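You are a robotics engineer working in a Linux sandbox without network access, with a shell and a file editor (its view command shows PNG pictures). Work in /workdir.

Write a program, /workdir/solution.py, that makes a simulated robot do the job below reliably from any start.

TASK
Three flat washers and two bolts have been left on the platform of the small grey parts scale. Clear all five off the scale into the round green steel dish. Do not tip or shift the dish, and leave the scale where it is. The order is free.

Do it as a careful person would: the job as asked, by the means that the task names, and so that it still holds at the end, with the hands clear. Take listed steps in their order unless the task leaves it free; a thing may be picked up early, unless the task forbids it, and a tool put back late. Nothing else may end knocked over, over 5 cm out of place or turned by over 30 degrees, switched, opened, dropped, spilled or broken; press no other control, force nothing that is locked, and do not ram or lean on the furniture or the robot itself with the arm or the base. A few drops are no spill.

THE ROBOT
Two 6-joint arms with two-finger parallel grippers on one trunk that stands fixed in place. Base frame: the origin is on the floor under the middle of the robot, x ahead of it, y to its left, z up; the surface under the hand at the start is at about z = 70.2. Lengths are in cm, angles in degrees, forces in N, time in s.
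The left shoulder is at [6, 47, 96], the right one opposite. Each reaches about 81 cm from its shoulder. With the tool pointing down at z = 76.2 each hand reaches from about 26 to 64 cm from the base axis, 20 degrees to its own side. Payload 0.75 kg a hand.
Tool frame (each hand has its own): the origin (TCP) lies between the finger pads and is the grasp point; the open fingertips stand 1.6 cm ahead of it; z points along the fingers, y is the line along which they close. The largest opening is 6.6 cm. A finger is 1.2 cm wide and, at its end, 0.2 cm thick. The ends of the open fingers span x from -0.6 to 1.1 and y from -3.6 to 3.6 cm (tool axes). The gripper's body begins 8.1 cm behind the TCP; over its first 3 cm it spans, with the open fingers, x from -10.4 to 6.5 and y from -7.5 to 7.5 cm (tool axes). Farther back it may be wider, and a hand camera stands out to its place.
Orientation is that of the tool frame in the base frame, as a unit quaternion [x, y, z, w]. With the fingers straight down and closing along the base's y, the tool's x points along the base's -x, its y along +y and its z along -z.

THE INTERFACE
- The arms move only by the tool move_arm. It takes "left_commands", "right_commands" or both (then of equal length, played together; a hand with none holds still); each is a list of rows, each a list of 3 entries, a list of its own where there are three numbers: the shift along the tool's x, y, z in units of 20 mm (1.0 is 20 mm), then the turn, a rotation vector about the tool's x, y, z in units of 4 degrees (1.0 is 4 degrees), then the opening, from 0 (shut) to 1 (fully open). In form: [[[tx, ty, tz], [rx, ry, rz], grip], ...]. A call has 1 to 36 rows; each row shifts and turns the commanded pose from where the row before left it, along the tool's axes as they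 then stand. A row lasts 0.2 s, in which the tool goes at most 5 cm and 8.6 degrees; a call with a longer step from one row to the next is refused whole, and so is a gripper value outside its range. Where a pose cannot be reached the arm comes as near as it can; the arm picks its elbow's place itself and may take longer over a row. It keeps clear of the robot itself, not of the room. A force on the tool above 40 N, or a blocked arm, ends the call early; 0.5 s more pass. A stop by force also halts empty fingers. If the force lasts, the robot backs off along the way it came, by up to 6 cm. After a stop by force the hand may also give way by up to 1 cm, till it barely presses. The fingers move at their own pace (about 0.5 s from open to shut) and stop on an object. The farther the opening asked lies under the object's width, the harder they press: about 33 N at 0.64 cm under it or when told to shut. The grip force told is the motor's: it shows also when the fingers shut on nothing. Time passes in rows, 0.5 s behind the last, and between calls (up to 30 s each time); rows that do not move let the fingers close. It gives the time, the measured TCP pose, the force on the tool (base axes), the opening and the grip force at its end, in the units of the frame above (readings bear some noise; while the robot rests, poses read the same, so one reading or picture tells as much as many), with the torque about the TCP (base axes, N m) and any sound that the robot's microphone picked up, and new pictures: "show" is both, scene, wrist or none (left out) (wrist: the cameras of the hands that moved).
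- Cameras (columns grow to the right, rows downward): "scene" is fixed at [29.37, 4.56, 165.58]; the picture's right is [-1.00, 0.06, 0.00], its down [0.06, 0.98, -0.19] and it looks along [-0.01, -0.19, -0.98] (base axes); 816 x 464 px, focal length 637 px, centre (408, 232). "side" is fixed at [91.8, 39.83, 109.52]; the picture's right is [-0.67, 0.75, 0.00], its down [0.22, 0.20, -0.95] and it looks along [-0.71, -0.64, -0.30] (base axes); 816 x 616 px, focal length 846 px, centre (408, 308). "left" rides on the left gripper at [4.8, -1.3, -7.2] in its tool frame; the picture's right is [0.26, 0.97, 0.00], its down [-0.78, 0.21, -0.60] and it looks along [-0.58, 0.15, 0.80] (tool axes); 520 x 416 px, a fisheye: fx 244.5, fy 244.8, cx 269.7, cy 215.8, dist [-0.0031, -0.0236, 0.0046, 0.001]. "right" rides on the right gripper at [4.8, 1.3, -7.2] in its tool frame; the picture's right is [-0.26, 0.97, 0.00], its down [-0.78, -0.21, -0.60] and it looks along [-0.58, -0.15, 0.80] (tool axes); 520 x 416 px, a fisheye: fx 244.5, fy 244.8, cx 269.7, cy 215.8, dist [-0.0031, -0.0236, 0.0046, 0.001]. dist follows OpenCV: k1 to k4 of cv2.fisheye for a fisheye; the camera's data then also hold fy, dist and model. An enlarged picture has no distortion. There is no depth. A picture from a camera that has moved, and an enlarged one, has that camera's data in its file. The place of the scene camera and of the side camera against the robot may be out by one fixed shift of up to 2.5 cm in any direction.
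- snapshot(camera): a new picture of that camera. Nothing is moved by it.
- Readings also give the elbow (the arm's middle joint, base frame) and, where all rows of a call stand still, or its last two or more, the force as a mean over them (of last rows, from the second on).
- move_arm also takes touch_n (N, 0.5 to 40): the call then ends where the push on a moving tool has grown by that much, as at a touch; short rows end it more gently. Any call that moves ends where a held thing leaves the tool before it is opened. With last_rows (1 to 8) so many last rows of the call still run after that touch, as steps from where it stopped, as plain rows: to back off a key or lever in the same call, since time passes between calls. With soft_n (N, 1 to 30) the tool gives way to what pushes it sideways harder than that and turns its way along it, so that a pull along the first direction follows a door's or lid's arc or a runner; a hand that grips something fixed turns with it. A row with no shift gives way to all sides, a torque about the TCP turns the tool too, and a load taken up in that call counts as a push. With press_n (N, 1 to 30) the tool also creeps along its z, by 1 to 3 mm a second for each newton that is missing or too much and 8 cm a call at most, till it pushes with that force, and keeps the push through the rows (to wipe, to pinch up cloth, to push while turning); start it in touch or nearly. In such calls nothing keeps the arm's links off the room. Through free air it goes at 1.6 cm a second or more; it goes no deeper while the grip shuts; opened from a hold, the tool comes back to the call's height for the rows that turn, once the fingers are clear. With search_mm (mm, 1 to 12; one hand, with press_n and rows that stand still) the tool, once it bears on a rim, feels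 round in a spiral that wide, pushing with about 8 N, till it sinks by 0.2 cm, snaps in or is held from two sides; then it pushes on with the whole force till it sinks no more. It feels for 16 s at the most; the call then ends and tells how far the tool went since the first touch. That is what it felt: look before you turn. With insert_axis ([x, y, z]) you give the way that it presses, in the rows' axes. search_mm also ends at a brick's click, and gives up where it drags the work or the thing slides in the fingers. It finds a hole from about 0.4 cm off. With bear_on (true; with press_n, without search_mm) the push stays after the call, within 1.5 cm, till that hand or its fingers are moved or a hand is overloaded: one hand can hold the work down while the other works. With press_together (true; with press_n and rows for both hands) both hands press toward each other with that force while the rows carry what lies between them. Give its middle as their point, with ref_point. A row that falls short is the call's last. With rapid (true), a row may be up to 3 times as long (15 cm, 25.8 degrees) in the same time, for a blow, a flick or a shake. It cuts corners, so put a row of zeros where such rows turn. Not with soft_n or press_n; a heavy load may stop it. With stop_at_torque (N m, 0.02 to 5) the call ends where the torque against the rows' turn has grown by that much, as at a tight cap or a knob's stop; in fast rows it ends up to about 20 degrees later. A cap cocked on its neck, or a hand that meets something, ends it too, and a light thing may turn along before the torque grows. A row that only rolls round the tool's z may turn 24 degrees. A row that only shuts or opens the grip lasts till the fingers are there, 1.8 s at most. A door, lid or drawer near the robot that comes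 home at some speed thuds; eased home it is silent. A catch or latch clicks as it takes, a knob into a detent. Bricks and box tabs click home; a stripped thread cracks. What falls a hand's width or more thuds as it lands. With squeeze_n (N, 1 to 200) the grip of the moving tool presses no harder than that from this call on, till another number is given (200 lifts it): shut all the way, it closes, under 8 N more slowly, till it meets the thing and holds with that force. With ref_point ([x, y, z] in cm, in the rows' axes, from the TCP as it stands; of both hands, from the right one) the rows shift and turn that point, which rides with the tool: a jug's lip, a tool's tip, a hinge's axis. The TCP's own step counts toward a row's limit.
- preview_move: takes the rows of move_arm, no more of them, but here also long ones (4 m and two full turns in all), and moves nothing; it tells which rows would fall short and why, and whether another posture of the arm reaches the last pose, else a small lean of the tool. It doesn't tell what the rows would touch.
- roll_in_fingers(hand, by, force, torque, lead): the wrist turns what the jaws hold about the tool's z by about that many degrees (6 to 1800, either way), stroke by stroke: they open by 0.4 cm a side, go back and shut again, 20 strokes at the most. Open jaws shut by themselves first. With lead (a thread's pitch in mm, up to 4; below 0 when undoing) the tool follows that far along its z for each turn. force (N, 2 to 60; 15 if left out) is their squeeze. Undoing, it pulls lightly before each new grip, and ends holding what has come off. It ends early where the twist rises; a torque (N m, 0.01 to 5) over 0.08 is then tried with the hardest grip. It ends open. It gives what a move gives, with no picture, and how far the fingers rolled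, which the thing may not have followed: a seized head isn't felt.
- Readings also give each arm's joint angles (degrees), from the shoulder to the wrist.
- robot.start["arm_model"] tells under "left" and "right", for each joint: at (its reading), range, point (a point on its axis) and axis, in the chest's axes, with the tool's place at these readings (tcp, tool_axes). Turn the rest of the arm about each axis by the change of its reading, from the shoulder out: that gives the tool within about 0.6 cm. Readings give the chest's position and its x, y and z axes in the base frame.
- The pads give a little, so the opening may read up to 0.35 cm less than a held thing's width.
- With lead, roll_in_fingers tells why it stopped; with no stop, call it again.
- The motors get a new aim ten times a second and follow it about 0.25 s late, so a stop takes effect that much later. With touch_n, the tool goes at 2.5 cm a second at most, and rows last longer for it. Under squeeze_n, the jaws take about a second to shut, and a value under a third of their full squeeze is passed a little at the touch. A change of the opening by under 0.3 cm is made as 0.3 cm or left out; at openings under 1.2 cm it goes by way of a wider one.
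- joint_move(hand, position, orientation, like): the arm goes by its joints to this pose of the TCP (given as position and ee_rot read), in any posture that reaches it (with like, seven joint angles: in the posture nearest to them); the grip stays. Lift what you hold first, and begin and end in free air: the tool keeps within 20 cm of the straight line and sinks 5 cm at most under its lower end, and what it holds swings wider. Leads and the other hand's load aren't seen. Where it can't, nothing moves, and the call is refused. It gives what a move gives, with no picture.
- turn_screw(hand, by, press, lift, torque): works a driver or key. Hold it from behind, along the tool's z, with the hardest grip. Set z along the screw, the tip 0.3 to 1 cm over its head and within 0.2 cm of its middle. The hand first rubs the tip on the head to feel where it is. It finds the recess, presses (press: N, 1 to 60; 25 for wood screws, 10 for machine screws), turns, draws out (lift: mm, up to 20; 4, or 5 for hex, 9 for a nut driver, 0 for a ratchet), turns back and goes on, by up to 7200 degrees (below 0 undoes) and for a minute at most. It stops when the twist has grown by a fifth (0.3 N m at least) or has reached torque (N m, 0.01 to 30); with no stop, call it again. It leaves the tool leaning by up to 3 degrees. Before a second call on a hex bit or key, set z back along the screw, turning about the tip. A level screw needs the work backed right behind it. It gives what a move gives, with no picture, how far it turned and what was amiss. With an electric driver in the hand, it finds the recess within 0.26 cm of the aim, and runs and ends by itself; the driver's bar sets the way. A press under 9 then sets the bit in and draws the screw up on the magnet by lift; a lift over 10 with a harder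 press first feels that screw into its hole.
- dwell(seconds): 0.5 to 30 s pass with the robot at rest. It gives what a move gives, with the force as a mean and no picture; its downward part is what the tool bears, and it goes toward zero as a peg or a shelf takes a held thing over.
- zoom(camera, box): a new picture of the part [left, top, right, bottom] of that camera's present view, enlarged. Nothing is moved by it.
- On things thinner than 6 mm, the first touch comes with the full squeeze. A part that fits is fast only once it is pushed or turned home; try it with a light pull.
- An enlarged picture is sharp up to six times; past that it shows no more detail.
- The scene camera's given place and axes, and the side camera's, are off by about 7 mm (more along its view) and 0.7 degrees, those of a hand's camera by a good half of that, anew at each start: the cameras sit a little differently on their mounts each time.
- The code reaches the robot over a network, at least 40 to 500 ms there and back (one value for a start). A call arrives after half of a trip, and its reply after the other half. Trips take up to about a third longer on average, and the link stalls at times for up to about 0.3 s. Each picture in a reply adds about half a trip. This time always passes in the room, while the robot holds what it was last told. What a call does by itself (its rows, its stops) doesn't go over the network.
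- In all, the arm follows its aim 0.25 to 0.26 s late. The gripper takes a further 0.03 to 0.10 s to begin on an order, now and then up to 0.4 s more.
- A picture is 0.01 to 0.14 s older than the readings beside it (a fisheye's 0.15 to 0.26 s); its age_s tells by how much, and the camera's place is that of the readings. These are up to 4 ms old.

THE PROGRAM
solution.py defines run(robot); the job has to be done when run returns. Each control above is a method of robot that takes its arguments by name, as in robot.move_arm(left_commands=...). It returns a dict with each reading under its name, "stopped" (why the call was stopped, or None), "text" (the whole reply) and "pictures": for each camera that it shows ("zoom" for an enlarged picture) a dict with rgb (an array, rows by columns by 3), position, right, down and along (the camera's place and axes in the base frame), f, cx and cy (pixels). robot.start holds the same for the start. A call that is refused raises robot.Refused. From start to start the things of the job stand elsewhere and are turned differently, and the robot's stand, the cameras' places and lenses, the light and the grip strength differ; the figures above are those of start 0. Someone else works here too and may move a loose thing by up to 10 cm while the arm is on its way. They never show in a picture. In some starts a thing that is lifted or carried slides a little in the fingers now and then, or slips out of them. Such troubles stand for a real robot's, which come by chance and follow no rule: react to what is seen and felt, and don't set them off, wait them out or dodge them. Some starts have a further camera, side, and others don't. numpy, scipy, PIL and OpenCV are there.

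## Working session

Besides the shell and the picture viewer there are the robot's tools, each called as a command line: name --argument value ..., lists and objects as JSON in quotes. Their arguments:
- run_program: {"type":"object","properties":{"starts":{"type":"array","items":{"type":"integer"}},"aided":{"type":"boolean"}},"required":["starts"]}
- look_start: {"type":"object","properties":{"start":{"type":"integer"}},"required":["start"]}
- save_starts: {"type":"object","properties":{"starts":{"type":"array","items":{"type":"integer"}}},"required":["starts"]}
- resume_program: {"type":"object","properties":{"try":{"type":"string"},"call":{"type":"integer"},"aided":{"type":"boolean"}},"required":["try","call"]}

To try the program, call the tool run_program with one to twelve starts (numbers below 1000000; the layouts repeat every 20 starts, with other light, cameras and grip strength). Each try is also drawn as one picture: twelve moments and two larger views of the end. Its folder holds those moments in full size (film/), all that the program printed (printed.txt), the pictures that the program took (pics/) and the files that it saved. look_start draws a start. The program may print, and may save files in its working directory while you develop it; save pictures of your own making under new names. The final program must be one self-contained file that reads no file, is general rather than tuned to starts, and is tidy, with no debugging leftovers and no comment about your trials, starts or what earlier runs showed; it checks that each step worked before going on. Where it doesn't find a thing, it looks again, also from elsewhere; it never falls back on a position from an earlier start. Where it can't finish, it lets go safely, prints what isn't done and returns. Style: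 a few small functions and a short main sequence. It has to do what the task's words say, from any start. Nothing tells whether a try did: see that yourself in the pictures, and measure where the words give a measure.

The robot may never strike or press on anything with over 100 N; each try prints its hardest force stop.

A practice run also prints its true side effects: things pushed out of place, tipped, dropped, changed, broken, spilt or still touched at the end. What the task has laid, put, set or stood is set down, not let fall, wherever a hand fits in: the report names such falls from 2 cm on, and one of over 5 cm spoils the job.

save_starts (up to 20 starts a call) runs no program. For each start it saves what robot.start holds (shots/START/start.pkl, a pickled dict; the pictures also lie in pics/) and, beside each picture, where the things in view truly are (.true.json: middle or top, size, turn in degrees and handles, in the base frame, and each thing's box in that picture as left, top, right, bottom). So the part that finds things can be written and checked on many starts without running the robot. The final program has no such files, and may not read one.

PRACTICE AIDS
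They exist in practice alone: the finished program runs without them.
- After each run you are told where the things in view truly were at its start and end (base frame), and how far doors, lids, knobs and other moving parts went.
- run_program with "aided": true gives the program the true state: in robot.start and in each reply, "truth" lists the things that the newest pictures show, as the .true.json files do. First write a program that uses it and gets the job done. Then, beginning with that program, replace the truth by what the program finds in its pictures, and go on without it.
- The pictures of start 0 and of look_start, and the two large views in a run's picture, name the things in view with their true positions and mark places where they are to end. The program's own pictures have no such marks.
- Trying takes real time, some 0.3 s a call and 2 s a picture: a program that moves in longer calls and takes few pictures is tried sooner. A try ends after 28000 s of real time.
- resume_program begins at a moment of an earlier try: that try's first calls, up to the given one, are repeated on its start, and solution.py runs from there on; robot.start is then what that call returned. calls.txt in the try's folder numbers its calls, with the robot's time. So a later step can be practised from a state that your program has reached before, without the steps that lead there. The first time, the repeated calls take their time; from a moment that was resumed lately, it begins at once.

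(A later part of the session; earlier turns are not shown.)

```bash
cd /workdir/dev && ls -la src && wc -l src/*.py && cat build.py ed.py && cat src/*.py | head -420
```

```text
total 68
drwxr-xr-x 2 agent agent  4096 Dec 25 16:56 .
drwxr-xr-x 3 agent agent  4096 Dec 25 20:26 ..
-rw-r--r-- 1 agent agent   775 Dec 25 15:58 10_head.py
-rw-r--r-- 1 agent agent  4059 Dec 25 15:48 20_view.py
-rw-r--r-- 1 agent agent  3830 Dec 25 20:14 30_scene.py
-rw-r--r-- 1 agent agent  3518 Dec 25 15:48 40_map.py
-rw-r--r-- 1 agent agent  6813 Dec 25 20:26 45_parts.py
-rw-r--r-- 1 agent agent 12077 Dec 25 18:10 50_hand.py
-rw-r--r-- 1 agent agent  6042 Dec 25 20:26 60_place.py
-rw-r--r-- 1 agent agent  5809 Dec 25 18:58 70_plan.py
-rw-r--r-- 1 agent agent  6314 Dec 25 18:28 80_main.py
   21 src/10_head.py
  107 src/20_view.py
   81 src/30_scene.py
   71 src/40_map.py
  129 src/45_parts.py
  246 src/50_hand.py
  137 src/60_place.py
  117 src/70_plan.py
  150 src/80_main.py
 1059 total
import sys,glob,re,ast
src=''.join(open(f).read() for f in sorted(glob.glob('/workdir/dev/src/*.py')))
if sys.argv[1]=='dev':
    out=src+open('/workdir/dev/rec.py').read()
else:
    lines=src.split('\n'); drop=set()
    for node in ast.walk(ast.parse(src)):
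        if isinstance(node,ast.Expr) and isinstance(node.value,ast.Call) and getattr(node.value.func,'id','') in('note','keep'):
            drop|=set(range(node.lineno-1,node.end_lineno))
    out='\n'.join(l for i,l in enumerate(lines) if i not in drop and '.thread =' not in l).rstrip()+'\n'
    assert not re.search(r'\b(note|keep|told|truth|held)\(',out)
compile(out,'solution.py','exec')
open(sys.argv[2] if len(sys.argv)>2 else '/workdir/solution.py','w').write(out); print(len(out.split('\n')),'lines')
def sub(p,*pairs):
    p='/workdir/dev/src/'+p; s=open(p).read()
    for a,b in zip(pairs[::2],pairs[1::2]):
        assert s.count(a)==1,(p,a,s.count(a)); s=s.replace(a,b)
    open(p,'w').write(s)
def between(p,a,b,new):
    p='/workdir/dev/src/'+p; s=open(p).read(); i=s.index(a); j=s.index(b,i+1) if b else len(s); open(p,'w').write(s[:i]+new+s[j:])
"""Clear three washers and two bolts off the parts scale into the green dish.

The scene camera's picture of the bench serves as a map. Hand pictures are matched against its grain, which
tells where a hand truly is. Lengths are in cm, angles in degrees, places in the frame of that map.
"""
import copy
from collections import Counter
from dataclasses import dataclass

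import cv2
import numpy as np
from scipy import ndimage, optimize
from scipy.spatial.transform import Rotation

BENCH_Z = 70.2
SCALE_Z, SCALE_HALF, SCALE_CORNER = BENCH_Z + 1.8, np.array([8.4, 10.9]), 2.0
BUTTON = np.array([5.5, -8.6])                    # the tare button, in the scale's own axes
DISH_RADIUS, DISH_FLOOR_Z, DISH_RIM_Z = 6.2, BENCH_Z + 0.4, BENCH_Z + 3.6
UP = np.array([0.0, 0.0, 1.0])


# ---------------------------------------------------------------- pictures

def unit(angle):
    return np.stack([np.cos(np.radians(angle)), np.sin(np.radians(angle))], -1)


def turned(xy, angle):
    return np.asarray(xy) @ np.array([unit(angle), unit(angle + 90)])


def distance(a, b):
    return np.linalg.norm(a - b, axis=-1)


def angle_between(a, b, period=360):
    return np.abs((a - b + period / 2) % period - period / 2)


def at_height(xy, z):
    xy = np.asarray(xy, float)
    return np.concatenate([xy, np.broadcast_to(z, xy.shape[:-1])[..., None]], -1)


def ring(xy, radius):
    return xy + radius * unit(np.arange(0, 360, 30))


def blur(image, sigma):
    return cv2.GaussianBlur(np.asarray(image, np.float32), (0, 0), sigma)


def correlate(image, kernel):
    return cv2.filter2D(np.asarray(image, np.float32), -1, kernel.astype(np.float32), borderType=cv2.BORDER_CONSTANT)


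class Grid:
    """A square of cells on a level plane, res to the cm; rows run along x, columns along y."""

    def __init__(self, centre, half, res):
        steps = np.arange(-round(half * res), round(half * res) + 1) / res
        self.res = res
        self.xy = np.stack(np.meshgrid(centre[0] + steps, centre[1] + steps, indexing="ij"), -1)

    def peak(self, score):
        return self.xy.reshape(-1, 2)[score.argmax()], float(score.max())


class View:
    """A picture with its camera, pinhole or fisheye."""

    def __init__(self, picture):
        self.rgb = picture["rgb"]
        self.position = np.array(picture["position"], float)
        self.rot = Rotation.from_matrix(np.array([picture["right"], picture["down"], picture["along"]]).T)
        self.focal = np.array([picture["f"], picture.get("fy", picture["f"])])
        self.centre = np.array([picture["cx"], picture["cy"]]) - 0.5
        self.size = np.array(self.rgb.shape[1::-1])
        self.dist = picture.get("dist")

    def placed(self, position, rot):
        view = copy.copy(self)
        view.position, view.rot = position, rot
        return view

    def stretch(self, angle):
        return 1 + sum(k * np.minimum(angle, 1.4) ** (2 * i + 2) for i, k in enumerate(self.dist))

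    def project(self, points):
        local = (points - self.position) @ self.rot.as_matrix()
        side, depth = local[..., :2], local[..., 2:]
        if self.dist is None:
            return side / np.maximum(depth, 1e-3) * self.focal + self.centre
        radius = np.linalg.norm(side, axis=-1, keepdims=True) + 1e-9
        angle = np.arctan2(radius, depth)
        return side / radius * angle * self.stretch(angle) * self.focal + self.centre

    def hit(self, pixels, z):
        """Where the rays of these pixels meet the level plane at height z."""
        side = (pixels - self.centre) / self.focal
        depth = np.ones_like(side[..., :1])
        if self.dist is not None:
            angle = radius = np.linalg.norm(side, axis=-1, keepdims=True) + 1e-9
            for _ in range(8):
                angle = radius / self.stretch(angle)
            side, depth = side / radius * np.sin(angle), np.cos(angle)
        ray = np.concatenate([side, depth], -1) @ self.rot.as_matrix().T
        return self.position[:2] + ray[..., :2] * (z - self.position[2]) / ray[..., 2:]

    def sample(self, xy, z):
        """The colours at an array of places on the level plane at height z; black outside the picture."""
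        pixels = self.project(at_height(xy, z)).astype(np.float32)
        return cv2.remap(self.rgb, pixels, None, cv2.INTER_LINEAR).astype(np.float32)

    def box(self, points):
        """The part of the picture that holds these points."""
        pixels = self.project(points)
        low = np.clip(pixels.min(0), 0, self.size - 40)
        high = np.clip(pixels.max(0), low + 40, self.size)
        return [int(v) for v in (*low, *high)]


def lit(rgb):
    """Which cells show something other than the black robot or the void outside the picture."""
    grey = rgb.mean(-1)
    return grey > 0.42 * np.percentile(grey[grey > 0], 90) if grey.any() else grey > 0


# ---------------------------------------------------------------- the scale and the dish

def plate_distance(local):
    """Signed distance from the edge of the scale's platform, for places in the scale's own axes."""
    over = np.abs(local) - SCALE_HALF + SCALE_CORNER
    return np.linalg.norm(np.maximum(over, 0), axis=-1) + np.minimum(over.max(-1), 0) - SCALE_CORNER


@dataclass
class Scale:
    xy: np.ndarray
    yaw: float

    def distance(self, xy):
        return plate_distance(turned(xy - self.xy, -self.yaw))

    def button(self):
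        return self.xy + turned(BUTTON, self.yaw)


def spot_scale(view):
    """The scale, roughly: a plate of its size that is greyer than the bench around it."""
    grid, patch = Grid((45, 0), 45, 2), Grid((0, 0), 16, 2)
    rgb = view.sample(grid.xy, SCALE_Z)
    seen = lit(rgb)
    cool = np.log((rgb[..., 2] + 8) / (rgb[..., 0] + 8))
    cool = np.clip((cool - np.median(cool[seen])) / 0.05 - 1, -1, 1) * seen
    found = []
    for yaw in range(0, 180, 4):
        beyond = plate_distance(turned(patch.xy, -yaw))
        inside, around = beyond < 0, (beyond > 0.3) & (beyond < 3)
        xy, score = grid.peak(correlate(cool, inside / inside.sum() - around / around.sum()))
        found.append((score, yaw, xy))
    score, yaw, xy = max(found, key=lambda item: item[0])
    note('spot_scale', score)
    return Scale(xy, yaw) if score > 0.7 else None


def fit_scale(view, scale):
    """The scale fitted to its edges, and how much larger it looks than it is."""
    sides = [(normal, along) for normal in (0, 90, 180, 270) for along in np.linspace(-1, 1, 25)]
    normals = unit(np.array([normal for normal, _ in sides]))
    rim = np.array([unit(n) * SCALE_HALF + along * unit(n + 90) * (SCALE_HALF - SCALE_CORNER) for n, along in sides])
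    fit = np.array([*scale.xy, scale.yaw, 1.0])
    for reach, tolerance in ((1.2, 0.2), (0.5, 0.05)):
        offsets = np.arange(-reach, reach, 0.03)
        lines = fit[:2] + turned(rim[:, None] * fit[3] + normals[:, None] * offsets[:, None], fit[2])
        rgb = np.log(view.sample(lines, SCALE_Z - 0.1) + 8)
        step = np.linalg.norm(ndimage.gaussian_filter(rgb, (0.7, 2, 0), order=(0, 1, 0)), axis=-1)
        edge = lines[np.arange(len(lines)), step.argmax(1)]
        fit = optimize.least_squares(lambda x: plate_distance(turned(edge - x[:2], -x[2]) / x[3]), fit,
                                     loss="cauchy", f_scale=tolerance, x_scale=[1, 1, 5, 0.1]).x
    ends = [Scale(fit[:2], fit[2]), Scale(fit[:2], fit[2] + 180)]
    disc = Grid((0, 0), 0.6, 10).xy
    return min(ends, key=lambda end: np.median(view.sample(end.button() + disc, SCALE_Z))), fit[3]


def match_dish(view):
    """The best place for a round patch that is green at the height of the bench and of the rim alike; its score."""
    grid = Grid((40, 0), 45, 5)
    green, other = True, False
    for z in (BENCH_Z, DISH_RIM_Z):
        rgb = view.sample(grid.xy, z)
        seen = lit(rgb)
        tint = blur(np.log(rgb + 8) @ [-0.75, 1, -0.25], 0.7)
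        here = (tint > np.median(tint[seen]) + 0.1) & rgb.any(-1)
        green, other = green & here, other | (seen & ~here)
    radius = np.linalg.norm(Grid((0, 0), 8, 5).xy, axis=-1) - DISH_RADIUS
    template = -np.sign(radius) * (np.abs(radius) < 1.5)
    return grid.peak(correlate(1.0 * green - other, template / np.abs(template).sum()))


def spot_dish(view):
    """The middle of the dish, or None. From close by the camera's height matters, so that is fitted too."""
    offsets = np.linspace(-1, 1, 5) if view.position[2] < DISH_RIM_Z + 15 else [0]
    matches = [match_dish(view.placed(view.position + offset * UP, view.rot)) for offset in offsets]
    xy, score = max(matches, key=lambda match: match[1])
    note('spot_dish', score, xy)
    return xy if score > 0.3 else None


# ---------------------------------------------------------------- the map of the bench

def grain(view, grid):
    """The bench's fine pattern seen from straight above, and where it is in view."""
    fine = np.mean([view.sample(grid.xy + 0.35 / grid.res * unit(a), BENCH_Z) for a in (45, 135, 225, 315)], 0)
    shade = np.log(fine.mean(-1) + 8)
    return blur(shade, 0.15 * grid.res) - blur(shade, 0.8 * grid.res), lit(fine)


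def summit(score):
    """The place of the highest score to a fraction of a cell, or None if it lies on the border."""
    row, col = np.unravel_index(score.argmax(), score.shape)
    if not (0 < row < len(score) - 1 and 0 < col < len(score) - 1):
        return None
    lines = np.array([score[row - 1:row + 2, col], score[row, col - 1:col + 2]])
    return np.array([row, col]) + lines @ [-1, 0, 1] / (lines @ [-2, 4, -2] + 1e-9)


class BenchMap:
    """The bench's grain as the scene camera saw it."""

    PATCH = 12

    def __init__(self, view):
        self.grid = Grid((42, 0), 42, 6)
        self.grain, self.bare = grain(view, self.grid)

    def leave_out(self, scale, dish):
        self.bare &= scale.distance(self.grid.xy) > 1.2
        self.bare &= distance(self.grid.xy, dish) > DISH_RADIUS + 1.5

    def match(self, view, reach):
        """Patches of the bench: where this view puts them and where the map has them."""
        pattern, seen = grain(view, self.grid)
        steep = distance(self.grid.xy, view.position[:2]) < 2.4 * (view.position[2] - BENCH_Z)
        half, search = self.PATCH, round(reach * self.grid.res)
        usable = ndimage.minimum_filter(seen & steep & self.bare, 2 * half + 3)
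        wide, pairs = half + search, []
        for row in range(wide, len(pattern) - wide, half):
            for col in np.arange(wide, len(pattern) - wide, half):
                if not usable[row, col]:
                    continue
                score = cv2.matchTemplate(self.grain[row - wide:row + wide + 1, col - wide:col + wide + 1],
                                          pattern[row - half:row + half + 1, col - half:col + half + 1],
                                          cv2.TM_CCOEFF_NORMED)
                best = summit(score)
                if best is not None and score.max() > 0.45:
                    pairs.append(self.grid.xy[row, col] + [(0, 0), (best - search) / self.grid.res])
        return np.array(pairs).reshape(-1, 2, 2).swapaxes(0, 1)

    def locate(self, guess, doubt):
        """The view with its camera's true pose, or None; doubt is how far off the guess may be, in cm."""
        def moved(x):
            return guess.placed(guess.position + x[:3], Rotation.from_rotvec(x[3:], degrees=True) * guess.rot)

        fit, spread = np.zeros(6), doubt * np.array([0.5, 0.5, 0.5, 1, 1, 1])
        for reach in (1.5 * doubt + 1, 1.0, 0.6):
            apparent, true = self.match(moved(fit), reach)
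            if len(true) < 20:
                note('locate few', reach, len(true))
                return None
            pixels = moved(fit).project(at_height(apparent, BENCH_Z))
            fit[:2] += np.median(true - apparent, 0)
            fit = optimize.least_squares(
                lambda x: np.r_[(moved(x).hit(pixels, BENCH_Z) - true).ravel() * 7 / reach, x / spread],
                fit, loss="cauchy").x
        good = distance(moved(fit).hit(pixels, BENCH_Z), true) < 0.15
        note('locate', len(good), good.sum(), fit)
        return moved(fit) if good.sum() >= 20 and good.mean() > 0.6 else None


# ---------------------------------------------------------------- washers and bolts

WASHER_RADII, WASHER_HEIGHT = (1.2, 0.65), 0.25
SHANK_RADIUS, SHANK_LENGTH, HEAD_RADIUS, HEAD_LENGTH, BOLT_AXIS_HEIGHT = 0.5, 5.0, 0.92, 0.75, 0.7
WASHER_LEAST, BOLT_LEAST = 0.42, 0.45              # the scores from which a match counts


@dataclass(eq=False)
class Part:
    kind: str
    xy: np.ndarray                                # a washer's middle, or the middle of a bolt's shank
    z: float                                      # of what it lies on
    score: float
    yaw: float = 0.0                              # from a bolt's head to its point

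    def discs(self):
        """The part as upright discs: middle, radius and height."""
        if self.kind == "washer":
            return [(self.xy, WASHER_RADII[0], WASHER_HEIGHT)]
        shank = [(self.xy + along * unit(self.yaw), SHANK_RADIUS, 1.3) for along in np.linspace(-2, 2, 6)]
        return shank + [(self.xy - 2.6 * unit(self.yaw), HEAD_RADIUS, 1.8)]

    def outline(self):
        return at_height(np.concatenate([ring(xy, radius)[::3] for xy, radius, _ in self.discs()]), self.z)


def slope(shade, sigma):
    down, across = [ndimage.gaussian_filter(shade, sigma, order=order) for order in ((1, 0), (0, 1))]
    return down + 1j * across


def edge_field(shade, sigma, floor, strictness=1):
    """Which way sharp edges run, as complex numbers of doubled angle; all well over floor count alike.

    At a strictness of 3 single edges drop out too, and only fine ripples such as a thread are left.
    """
    fine = slope(shade, sigma)
    way = np.exp(1j * np.angle(fine))
    sharp = np.maximum(np.abs(fine) - strictness * np.abs((slope(shade, 3 * sigma) / way).real), 0)
    return way ** 2 * sharp ** 2 / (sharp ** 2 + floor ** 2)


def picture_edges(view, grid, z, sigma, floor, strictness=1):
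    grey = view.sample(grid.xy, z).mean(-1)
    usable = ndimage.minimum_filter(grey > 0.25 * np.median(grey[grey > 0] if grey.any() else 1), grid.res // 3)
    return edge_field(np.log(grey + 8), sigma, floor, strictness) * usable


def agreement(field, template):
    """How well the edges around each cell follow the template's, from -1 to 1."""
    return (correlate(field.real, template.real) + correlate(field.imag, template.imag)) / np.abs(template).sum()


def peaks(score, least, apart):
    return list(zip(*np.nonzero((score == ndimage.maximum_filter(score, 2 * apart + 1)) & (score > least))))


def beyond_platform(view, scale, points):
    """How far outside the platform's edge the rays to these points pass."""
    return scale.distance(view.hit(view.project(points), SCALE_Z))


def washers_in(view, centre, z, half, scale):
    """Matches of two circles; on the bench, the scale's platform may cover up to half of them."""
    grid, height = Grid(centre, half, 20), z + WASHER_HEIGHT
    outside = np.minimum(beyond_platform(view, scale, at_height(grid.xy, height)), scale.distance(grid.xy))
    bare = (outside > 0.2) | (z != BENCH_Z)
    field = picture_edges(view, grid, height, 1.0, 0.006) * bare
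    patch = Grid((0, 0), 1.5, grid.res).xy @ [1, 1j]
    circles = [np.exp(2j * np.angle(patch) - ((np.abs(patch) - radius) / 0.05) ** 2) for radius in WASHER_RADII]
    score = np.minimum(*[agreement(field, circle) / np.maximum(1 - agreement(~bare, np.abs(circle)), 0.5)
                         for circle in circles])
    return [Part("washer", grid.xy[cell], z, score[cell]) for cell in peaks(score, WASHER_LEAST, grid.res)]


def bolt_edges(yaw, slant, res):
    """The edges of a lying bolt: flank, flank, head and point. Its picture shifts by slant per cm of height."""
    patch = Grid((0, 0), 5, res).xy
    ends = -SHANK_LENGTH / 2 + np.array([SHANK_LENGTH, 0, -HEAD_LENGTH])
    mask = np.zeros(patch.shape[:2], np.uint8)
    for radius, span in ((SHANK_RADIUS, ends[:2]), (HEAD_RADIUS, ends[1:])):
        points = np.array([turned((x, side), yaw) + up * slant for x in span for side, up in ring(0, radius)])
        cells = np.round((points[:, ::-1] * res + len(mask) // 2) * 16).astype(np.int32)
        cv2.fillConvexPoly(mask, cv2.convexHull(cells), 1, shift=4)
    along, across = np.moveaxis(turned(patch, -yaw), -1, 0)
    shank = np.abs(along - 0.3) < 2
    zones = [shank & (across > 0), shank & (across < 0), along < -1.7, along > 2.3]
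    edges = edge_field(mask.astype(float), 1.0, 0.1) * np.array(zones)
    return edges / np.abs(edges).sum((1, 2), keepdims=True)


def thread_ripples(yaw, res):
    """Ripples across a bolt's shank, and none beside it."""
    along, across = np.abs(np.moveaxis(turned(Grid((0, 0), 3.5, res).xy, -yaw), -1, 0))
    shank = np.maximum(1 - (across / 0.3) ** 2, 0) * (along < SHANK_LENGTH / 2)
    beside = (along < 3.2) & (across < 1.1) & ((across > SHANK_RADIUS) | (along > SHANK_LENGTH / 2))
    return np.exp(2j * np.radians(yaw)) * (shank / shank.sum() - beside / beside.sum())


def looks_brown(view, bolt):
    """Whether a match is warmer in colour than what lies beside it, as stains and gouges are and steel isn't."""
    patch = Grid((0, 0), 2.4, 5).xy
    warmth = np.log(view.sample(bolt.xy + turned(patch, bolt.yaw), bolt.z + BOLT_AXIS_HEIGHT) + 8) @ [1, 0, -1]
    across = np.abs(patch[..., 1])
    return np.median(warmth[across < 0.35]) > np.median(warmth[across > 1.1]) + 0.11


def bolts_in(view, centre, z, half, scale):
    grid, height = Grid(centre, half, 10), z + BOLT_AXIS_HEIGHT
    outline = picture_edges(view, Grid(centre, half, 20), height, 1.6, 0.004)[::2, ::2]
    outline *= np.abs(beyond_platform(view, scale, at_height(grid.xy, height)) - 0.1) > 0.4
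    ripples = ndimage.gaussian_filter(picture_edges(view, Grid(centre, half, 40), height, 0.7, 0.01, 3), 2)[::4, ::4]
    slant = (centre - view.position[:2]) / (view.position[2] - height)
    yaws, weights = np.arange(0, 360, 4), np.array([0.25, 0.25, 0.35, 0.15])
    templates = [bolt_edges(yaw, slant, grid.res) for yaw in yaws]
    threads = [agreement(ripples, thread_ripples(yaw, grid.res)) for yaw in yaws[yaws < 180]]
    scores = np.array([agreement(outline, np.tensordot(weights, edges, 1)) for edges in templates])
    scores += 2 * np.maximum(threads * 2, 0)
    padded, bolts = np.pad(outline, 5 * grid.res), []
    for row, col in peaks(scores.max(0), BOLT_LEAST, 12):
        best = scores[:, row, col].argmax()
        around = padded[row:row + 10 * grid.res + 1, col:col + 10 * grid.res + 1]
        left, right = (templates[best][:2] * around.conj()).real.sum((1, 2))
        score = scores[best, row, col] - 0.15 * abs(left - right)
        bolts.append(Part("bolt", grid.xy[row, col], z, score, yaws[best]))
        bolts[-1].thread = (threads * 2)[best][row, col]
    return [bolt for bolt in bolts if bolt.score > BOLT_LEAST and not looks_brown(view, bolt)]


# ---------------------------------------------------------------- the cameras and the hands

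TIP = np.array([0.4, 0.0, 1.6])                   # between the ends of the fingers, in the tool's axes
WRIST = np.array([0.0, 0.0, -20.0])
TIP_HALF_WIDTH, FULL_OPENING, ARM_LENGTH = 0.5, 6.6, 60.6
CARRY_Z = DISH_RIM_Z + 1.1                        # of the lowest point of a carried part
HOVER_Z = SCALE_Z + 20


def posture(heading, lean, roll=0.0):
    """The tool pointing down, its tip swung out by lean along heading and to the side by roll."""
```

```bash
cd /workdir/dev && cat src/50_hand.py src/60_place.py
```

```text
# ---------------------------------------------------------------- the cameras and the hands

TIP = np.array([0.4, 0.0, 1.6])                   # between the ends of the fingers, in the tool's axes
WRIST = np.array([0.0, 0.0, -20.0])
TIP_HALF_WIDTH, FULL_OPENING, ARM_LENGTH = 0.5, 6.6, 60.6
CARRY_Z = DISH_RIM_Z + 1.1                        # of the lowest point of a carried part
HOVER_Z = SCALE_Z + 20


def posture(heading, lean, roll=0.0):
    """The tool pointing down, its tip swung out by lean along heading and to the side by roll."""
    heading, lean, roll = np.broadcast_arrays(heading, lean, roll)
    return Rotation.from_euler("ZXY", np.stack([heading, roll, 180 - lean], -1), degrees=True)


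def fingers(opening):
    """Points on the tapering fingers, from the tip, in the tool's axes."""
    return np.array([(across * (TIP_HALF_WIDTH + 0.35 * up), side * (opening / 2 + out * (0.2 + 0.38 * up)), -up)
                     for up in np.arange(0, 6.5, 0.7) for across in (-1, 0, 1) for side in (-1, 1) for out in (0, 1)])


def finger_corner(view, guess):
    """The inner near corner of a fingertip, in a view that is placed in the tool's axes; None if unclear."""
    grid, patch = Grid(guess, 1.8, 50), Grid((0, 0), 0.7, 50)
    back, out = -patch.xy[..., 0], patch.xy[..., 1] * np.sign(guess[1])
    finger = (out >= 0) & (back >= 0.38 * np.maximum(out - 0.15, 0))
    shade = np.log(view.sample(grid.xy, 0).mean(-1) + 8)
    score = cv2.matchTemplate(shade - blur(shade, 5), blur(finger, 5) - blur(finger, 1), cv2.TM_CCOEFF_NORMED)
    best = summit(score)
    return None if best is None or score.max() < 0.55 else guess + (best - len(score) // 2) / grid.res


class Camera:
    """Takes pictures and gives them the pose that the camera is known to have."""

    def __init__(self, robot, name):
        self.robot, self.name = robot, name
        self.frame = View(robot.start["pictures"][name])

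    def view(self, picture):
        view = View(picture)
        return view.placed(self.frame.position, view.rot)

    def box(self, points):
        return self.frame.box(points)

    def snapshot(self):
        return self.view(self.robot.snapshot(camera=self.name)["pictures"][self.name])

    def zoom(self, points):
        return self.view(self.robot.zoom(camera=self.name, box=self.box(points))["pictures"]["zoom"])


class Hand(Camera):
    """One arm. Its tip and rot are the true pose: the readings, corrected by what its camera saw last."""

    def __init__(self, robot, name):
        super().__init__(robot, name)
        self.shoulder = np.array(robot.start["chest position"]) + robot.start["arm_model"][name]["point"][1]
        self.shift, self.twist, self.doubt = np.zeros(3), Rotation.identity(), 4.5
        self.take(robot.start)
        self.aim, self.opening, self.parked = (self.read_tip, self.read_rot), FULL_OPENING, False
        self.mount_rot = self.read_rot.inv() * self.frame.rot
        self.mount = self.read_rot.inv().apply(self.frame.position - self.read_tip)
        self.lens = self.mount                    # where the camera truly sits, from the tip

    def take(self, reply):
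        self.read_rot = Rotation.from_quat(reply[f"{self.name}_ee_rot"])
        self.read_tip = np.array(reply[f"{self.name}_position"]) + self.read_rot.apply(TIP)
        self.width = reply[f"{self.name}_grip_width"]

    @property
    def tip(self):
        return self.read_tip + self.shift

    @property
    def rot(self):
        return self.twist * self.read_rot

    def view(self, picture):
        view = View(picture)
        read_rot = view.rot * self.mount_rot.inv()
        tip = view.position - read_rot.apply(self.mount) + self.shift
        return view.placed(tip + (self.twist * read_rot).apply(self.lens), self.twist * view.rot)

    def box(self, points):
        return self.frame.placed(self.tip + self.rot.apply(self.lens), self.rot * self.mount_rot).box(points)

    def find_itself(self, bench):
        """Match a picture against the map and, if that works, correct the pose by it."""
        def tip_of(view):
            return view.position - (view.rot * self.mount_rot.inv()).apply(self.lens)

        if self.lens is self.mount and self.opening > 2:
            self.find_fingertips()
        guess = self.snapshot()
        true = bench.locate(guess, self.doubt)
        keep('self', true or guess)
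        if true is not None:
            self.shift = self.shift + tip_of(true) - tip_of(guess)
            self.twist = true.rot * guess.rot.inv() * self.twist
            self.doubt = 1.0
            note('found itself', self.name, self.shift, self.twist.as_rotvec(degrees=True))

    def find_fingertips(self):
        """Measure where the camera sits against the fingertips' near corners, if both are seen."""
        corners = np.array([[TIP_HALF_WIDTH, side * self.width / 2] for side in (-1, 1)])
        around = at_height(np.concatenate([ring(corner, 2.0) for corner in corners]), 0)
        view = self.zoom(self.tip + self.rot.apply(around)).placed(self.mount, self.mount_rot)
        keep('fingers', view, corners)
        seen = [finger_corner(view, corner) for corner in corners]
        note('fingertips', self.name, seen)
        if seen[0] is not None and seen[1] is not None and abs(seen[1][0] - seen[0][0]) < 0.15:
            shrink = self.width / distance(*seen)
            self.lens = at_height(corners.mean(0), 0) + shrink * (self.mount - at_height(np.mean(seen, 0), 0))
            note('lens', self.lens - self.mount)

    def bearing(self, xy):
        way = xy - self.shoulder[:2]
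        return np.degrees(np.arctan2(way[1], way[0]))

    def reaches(self, tip, rot):
        """Whether the arm gets there short of full stretch and of the shoulder's lower stop."""
        wrist = tip - self.shift + (self.twist.inv() * rot).apply(WRIST - TIP) - self.shoulder
        span = np.linalg.norm(wrist, axis=-1)
        upper_arm = np.degrees(np.arccos(np.minimum(span / ARM_LENGTH, 1)) + np.arcsin(wrist[..., 2] / span))
        return (span < ARM_LENGTH - 1.5) & (upper_arm > 12.5)

    def can_take(self, tip, rot):
        rows = self.rows(tip - self.shift, self.twist.inv() * rot, 1)
        note('preview', self.robot.preview_move(**{f"{self.name}_commands": rows})["text"][:170])
        return "fall short" not in self.robot.preview_move(**{f"{self.name}_commands": rows})["text"]

    def rows(self, tip, rot, count):
        """Rows that take the commanded pose straight to this one."""
        start, start_rot = self.aim
        turn = (start_rot.inv() * rot).as_rotvec(degrees=True)
        share = np.linspace(0, 1, count + 1)[:, None]
        rots = start_rot * Rotation.from_rotvec(share * turn, degrees=True)
        steps = rots[:-1].inv().apply(np.diff(start + share * (tip - start) - rots.apply(TIP), axis=0))
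        return [[(step / 2).tolist(), (turn / count / 4).tolist(), self.opening / FULL_OPENING] for step in steps]

    def stream(self, tip, rot, pace, rest):
        """Send the rows to a pose. Gives the last reply, and whether all rows ran in full."""
        turn = np.degrees((self.aim[1].inv() * rot).magnitude())
        rows = self.rows(tip, rot, int(max(distance(tip, self.aim[0]) / pace, turn / min(3 * pace, 7))) + 1)
        rows += [[[0, 0, 0], [0, 0, 0], self.opening / FULL_OPENING]] * rest
        for first in range(0, len(rows), 36):
            reply = self.robot.move_arm(**{f"{self.name}_commands": rows[first:first + 36]})
            self.take(reply)
            if reply["stopped"] or "out of reach" in reply["text"]:
                note('STOPPED', reply["stopped"], [l for l in reply["text"].split('\n') if 'reach' in l], self.tip, self.width)
                self.aim = self.read_tip, self.read_rot
                return reply, False
        self.aim = tip, rot
        note('play', self.name[0], 'tip', self.tip, 'lag', self.read_tip - tip, 'w', self.width, 'Fz', reply[f"{self.name}_force"][2])
        return reply, True

    def play(self, tip, rot, pace=1.0, rest=1):
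        """Command a pose as the readings have it, at pace cm a row. False if it stopped or fell short.

        The friction of a stretched arm can set off a force stop by itself, so a slower second go is allowed.
        """
        self.parked = False
        reply, done = self.stream(tip, rot, pace, rest)
        if not done and "force" in (reply["stopped"] or ""):
            reply, done = self.stream(tip, rot, pace / 2, rest)
        return done

    def go(self, tip, rot, pace=3.0):
        """Head for a true pose; friction leaves the tool up to some 2 cm behind."""
        return self.play(tip - self.shift, self.twist.inv() * rot, pace)

    def nudge(self, tip, rot):
        """Move the command by as much as the tool still lies from a true pose."""
        turn = self.twist.inv() * rot * self.read_rot.inv()
        return self.play(self.aim[0] + tip - self.tip, turn * self.aim[1])

    def grip(self, opening):
        self.opening = opening
        return self.play(*self.aim, rest=5)

    def ease(self):
        """Take the downward push off the arm; its friction keeps it where it is."""
        return self.play(self.aim[0] + 0.3 * UP, self.aim[1])

    def touch_down(self, tip, rot):
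        """Lower the fingertips onto the surface that this pose lies on. True if they met it there."""
        moving = self.nudge(tip, rot)
        while moving and self.tip[2] > tip[2] - 1:
            height = self.tip[2]
            moving = self.play(self.aim[0] - 0.4 * UP, self.aim[1])
            if moving and height - self.tip[2] < 0.1 and self.tip[2] < tip[2] + 0.7:
                note('touch', self.tip - tip, (self.rot * rot.inv()).as_rotvec(degrees=True))
                self.shift[2] += tip[2] - self.tip[2]
                return self.ease()
            moving = moving and self.aim[0][2] > self.read_tip[2] - 1.4
        return False

    def lift(self, load):
        """Raise the load, given as points in the tool's axes, to the carrying height. True once it is there."""
        for _ in range(5):
            short = CARRY_Z - self.tip[2] - self.rot.apply(load)[:, 2].min()
            if short < 0.45:
                return True
            if not self.play(self.aim[0] + max(short, 0.8) * UP, self.aim[1]):
                break
        return False

    def carry(self, load, xy, rot):
        """Take the load over a place at the carrying height, in short legs that make up for the arm's sag."""
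        if not self.lift(load):
            return False
        start, start_rot = self.tip[:2], self.rot
        turn = (start_rot.inv() * rot).as_rotvec(degrees=True)
        legs = int(max(distance(xy, start) / 3.5, np.linalg.norm(turn) / 12)) + 1
        for leg in range(1, legs + 1):
            now = start_rot * Rotation.from_rotvec(min(1.3 * leg / legs, 1) * turn, degrees=True)
            sag = self.aim[0][2] - self.read_tip[2]
            if leg == 1 and sag > 1.5:
                sag -= 0.7                        # part of the lag from lifting goes as the arm sets off
            z = CARRY_Z + sag - now.apply(load)[:, 2].min()
            if not (self.go(at_height(start + leg / legs * (xy - start), z), now, 1.5) and self.lift(load)):
                return False
            note('   low point', (self.tip + self.rot.apply(load))[:, 2].min(), held())
        return True

    def rise(self):
        """Go straight up, clear of the scale and the dish."""
        if self.tip[2] < DISH_RIM_Z + 5:
            self.go(at_height(self.tip[:2], DISH_RIM_Z + 9), self.rot, 2.0)

    def withdraw(self):
        """Go up and back towards the shoulder, clear of everything on the bench."""
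        self.rise()
        if self.tip[2] < HOVER_Z - 3:
            self.go(at_height(self.tip[:2] - 8 * unit(self.bearing(self.tip[:2])), HOVER_Z + 2), self.rot)

    def park(self):
        """Get out of the scene camera's way."""
        if not self.parked:
            self.withdraw()
            self.opening = FULL_OPENING
            self.parked = self.go(self.shoulder + [25, 0, 3], posture(0, 0))


# ---------------------------------------------------------------- the workplace

WANTED = {"washer": 3, "bolt": 2}
BENCH_MIDDLE = np.array([40.0, 0.0])


class Workplace:
    """The hands, and what has been seen of the bench so far."""

    def __init__(self, robot):
        self.scene, self.hands = Camera(robot, "scene"), [Hand(robot, "left"), Hand(robot, "right")]
        self.scale = self.dish = None
        self.in_dish, self.delivered, self.tries = [], Counter(), []
        self.park_hands()
        size = self.find_scale(self.scene)
        if size is not None:
            position = self.scene.frame.position
            position[2] = SCALE_Z + (position[2] - SCALE_Z) / size
        self.bench = BenchMap(self.scene.snapshot())

    def park_hands(self, but=None):
        for hand in self.hands:
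            if hand is not but:
                hand.park()

    def nearest_hands(self, xy):
        return sorted(self.hands, key=lambda hand: distance(hand.shoulder[:2], xy))

    def hover(self, hand, xy, z):
        """Bring a hand high over a place, with its camera looking down on it."""
        self.park_hands(but=hand)
        hand.withdraw()
        rots = posture(hand.bearing(xy), np.arange(15, 46))
        axes = rots.apply(UP)
        tips = at_height(xy, z) + axes * (HOVER_Z - z) / axes[:, 2:]
        least_lean = hand.reaches(tips, rots).argmax()
        hand.opening = 5.0
        hand.go(tips[least_lean], rots[least_lean])
        hand.find_itself(self.bench)

    def eyes(self, xy, z):
        """One camera after the other, each with a clear view of this place."""
        self.park_hands()
        yield self.scene
        for hand in self.nearest_hands(xy):
            self.hover(hand, xy, z)
            yield hand

    def find_scale(self, camera):
        """Note where the scale stands. Gives how much larger it looks than it is, or None if it isn't seen."""
        scale = spot_scale(camera.snapshot())
        if scale is not None:
            scale, size = fit_scale(camera.zoom(at_height(ring(scale.xy, 15), SCALE_Z)), scale)
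            note('scale', scale, size)
            if abs(size - 1) < 0.08:
                self.scale = scale
                return size
        return None

    def find_dish(self, camera):
        dish = spot_dish(camera.snapshot())
        if dish is not None:
            self.dish = dish
        return dish is not None

    def find_scale_and_dish(self):
        found = (any(self.find_scale(camera) for camera in self.eyes(BENCH_MIDDLE, SCALE_Z))
                 and any(self.find_dish(camera) for camera in self.eyes(BENCH_MIDDLE, BENCH_Z)))
        if found:
            self.bench.leave_out(self.scale, self.dish)
        return found

    def floor_at(self, xy):
        if distance(xy, self.dish) < DISH_RADIUS:
            return DISH_FLOOR_Z
        return SCALE_Z if self.scale.distance(xy) < -0.2 else BENCH_Z

    def parts_seen(self, camera, xy, z, half):
        """The parts that lie around a place, at its height."""
        view = camera.zoom(at_height(ring(xy, half), z))
        parts = washers_in(view, xy, z, half, self.scale) + bolts_in(view, xy, z, half, self.scale)
        keep('parts', view, xy, z, half, (self.scale.xy, self.scale.yaw), [part.__dict__ for part in parts], truth(self))
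        note('seen by', camera.name, told(self, parts))
        return [part for part in parts if self.floor_at(part.xy) == z]

    def look_into_dish(self, camera):
        seen = self.parts_seen(camera, self.dish, DISH_FLOOR_Z, DISH_RADIUS + 1)
        self.in_dish += seen
        self.delivered |= Counter(part.kind for part in seen if part.score > 0.55)
        note('DELIVERED', dict(self.delivered))

    def missing(self):
        return Counter(WANTED) - self.delivered

    def search(self):
        """What one look after the other shows of parts outside the dish: on the scale, then on the bench."""
        for camera in self.eyes(self.scale.xy, SCALE_Z):
            yield self.parts_seen(camera, self.scale.xy, SCALE_Z, 14)
            if camera is not self.scene and not self.missing():
                return
        for camera in self.eyes(self.dish, DISH_FLOOR_Z):
            self.look_into_dish(camera)
            if not self.missing():
                return
        spots = [(self.dish + self.scale.xy) / 2, self.dish, *ring(self.scale.xy, 13)[::2]]
        self.park_hands()
        for spot in spots:
            yield self.strays(self.scene, spot)
        for spot in spots:
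            hand = self.nearest_hands(spot)[0]
            self.hover(hand, spot, BENCH_Z)
            yield self.strays(hand, spot)

    def strays(self, camera, xy):
        return [part for part in self.parts_seen(camera, xy, BENCH_Z, 13) if part.kind in self.missing()]

    def tries_at(self, part):
        return [plan for xy, plan in self.tries if distance(xy, part.xy) < 1.5]

    def clearance(self, points, floor, parts):
        """How far each set of points keeps from the dish, the scale, its button and these parts."""
        xy, z = points[..., :2], points[..., 2]
        things = [(distance(xy, self.dish) - DISH_RADIUS, DISH_RIM_Z), (self.scale.distance(xy), SCALE_Z),
                  (distance(xy, self.scale.button()) - 1, SCALE_Z + 0.4)]
        things += [(distance(xy, middle) - radius, part.z + height)
                   for part in parts for middle, radius, height in part.discs()]
        gaps = [np.hypot(np.maximum(gap, 0), np.maximum(z - top, 0)) for gap, top in things if top > floor]
        return np.min(gaps, (0, -1))

    def dish_relief(self, xy):
        """The height of the dish and of what lies in it, with a sloping skirt around everything."""
        things = [(DISH_RADIUS - 0.55 - distance(xy, self.dish), DISH_RIM_Z + 0.3 - DISH_FLOOR_Z)]
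        things += [(distance(xy, middle) - radius, height)
                   for part in self.in_dish for middle, radius, height in part.discs()]
        return DISH_FLOOR_Z + np.max([np.clip(1 - 2 * gap, 0, 1) * height for gap, height in things], 0)
```

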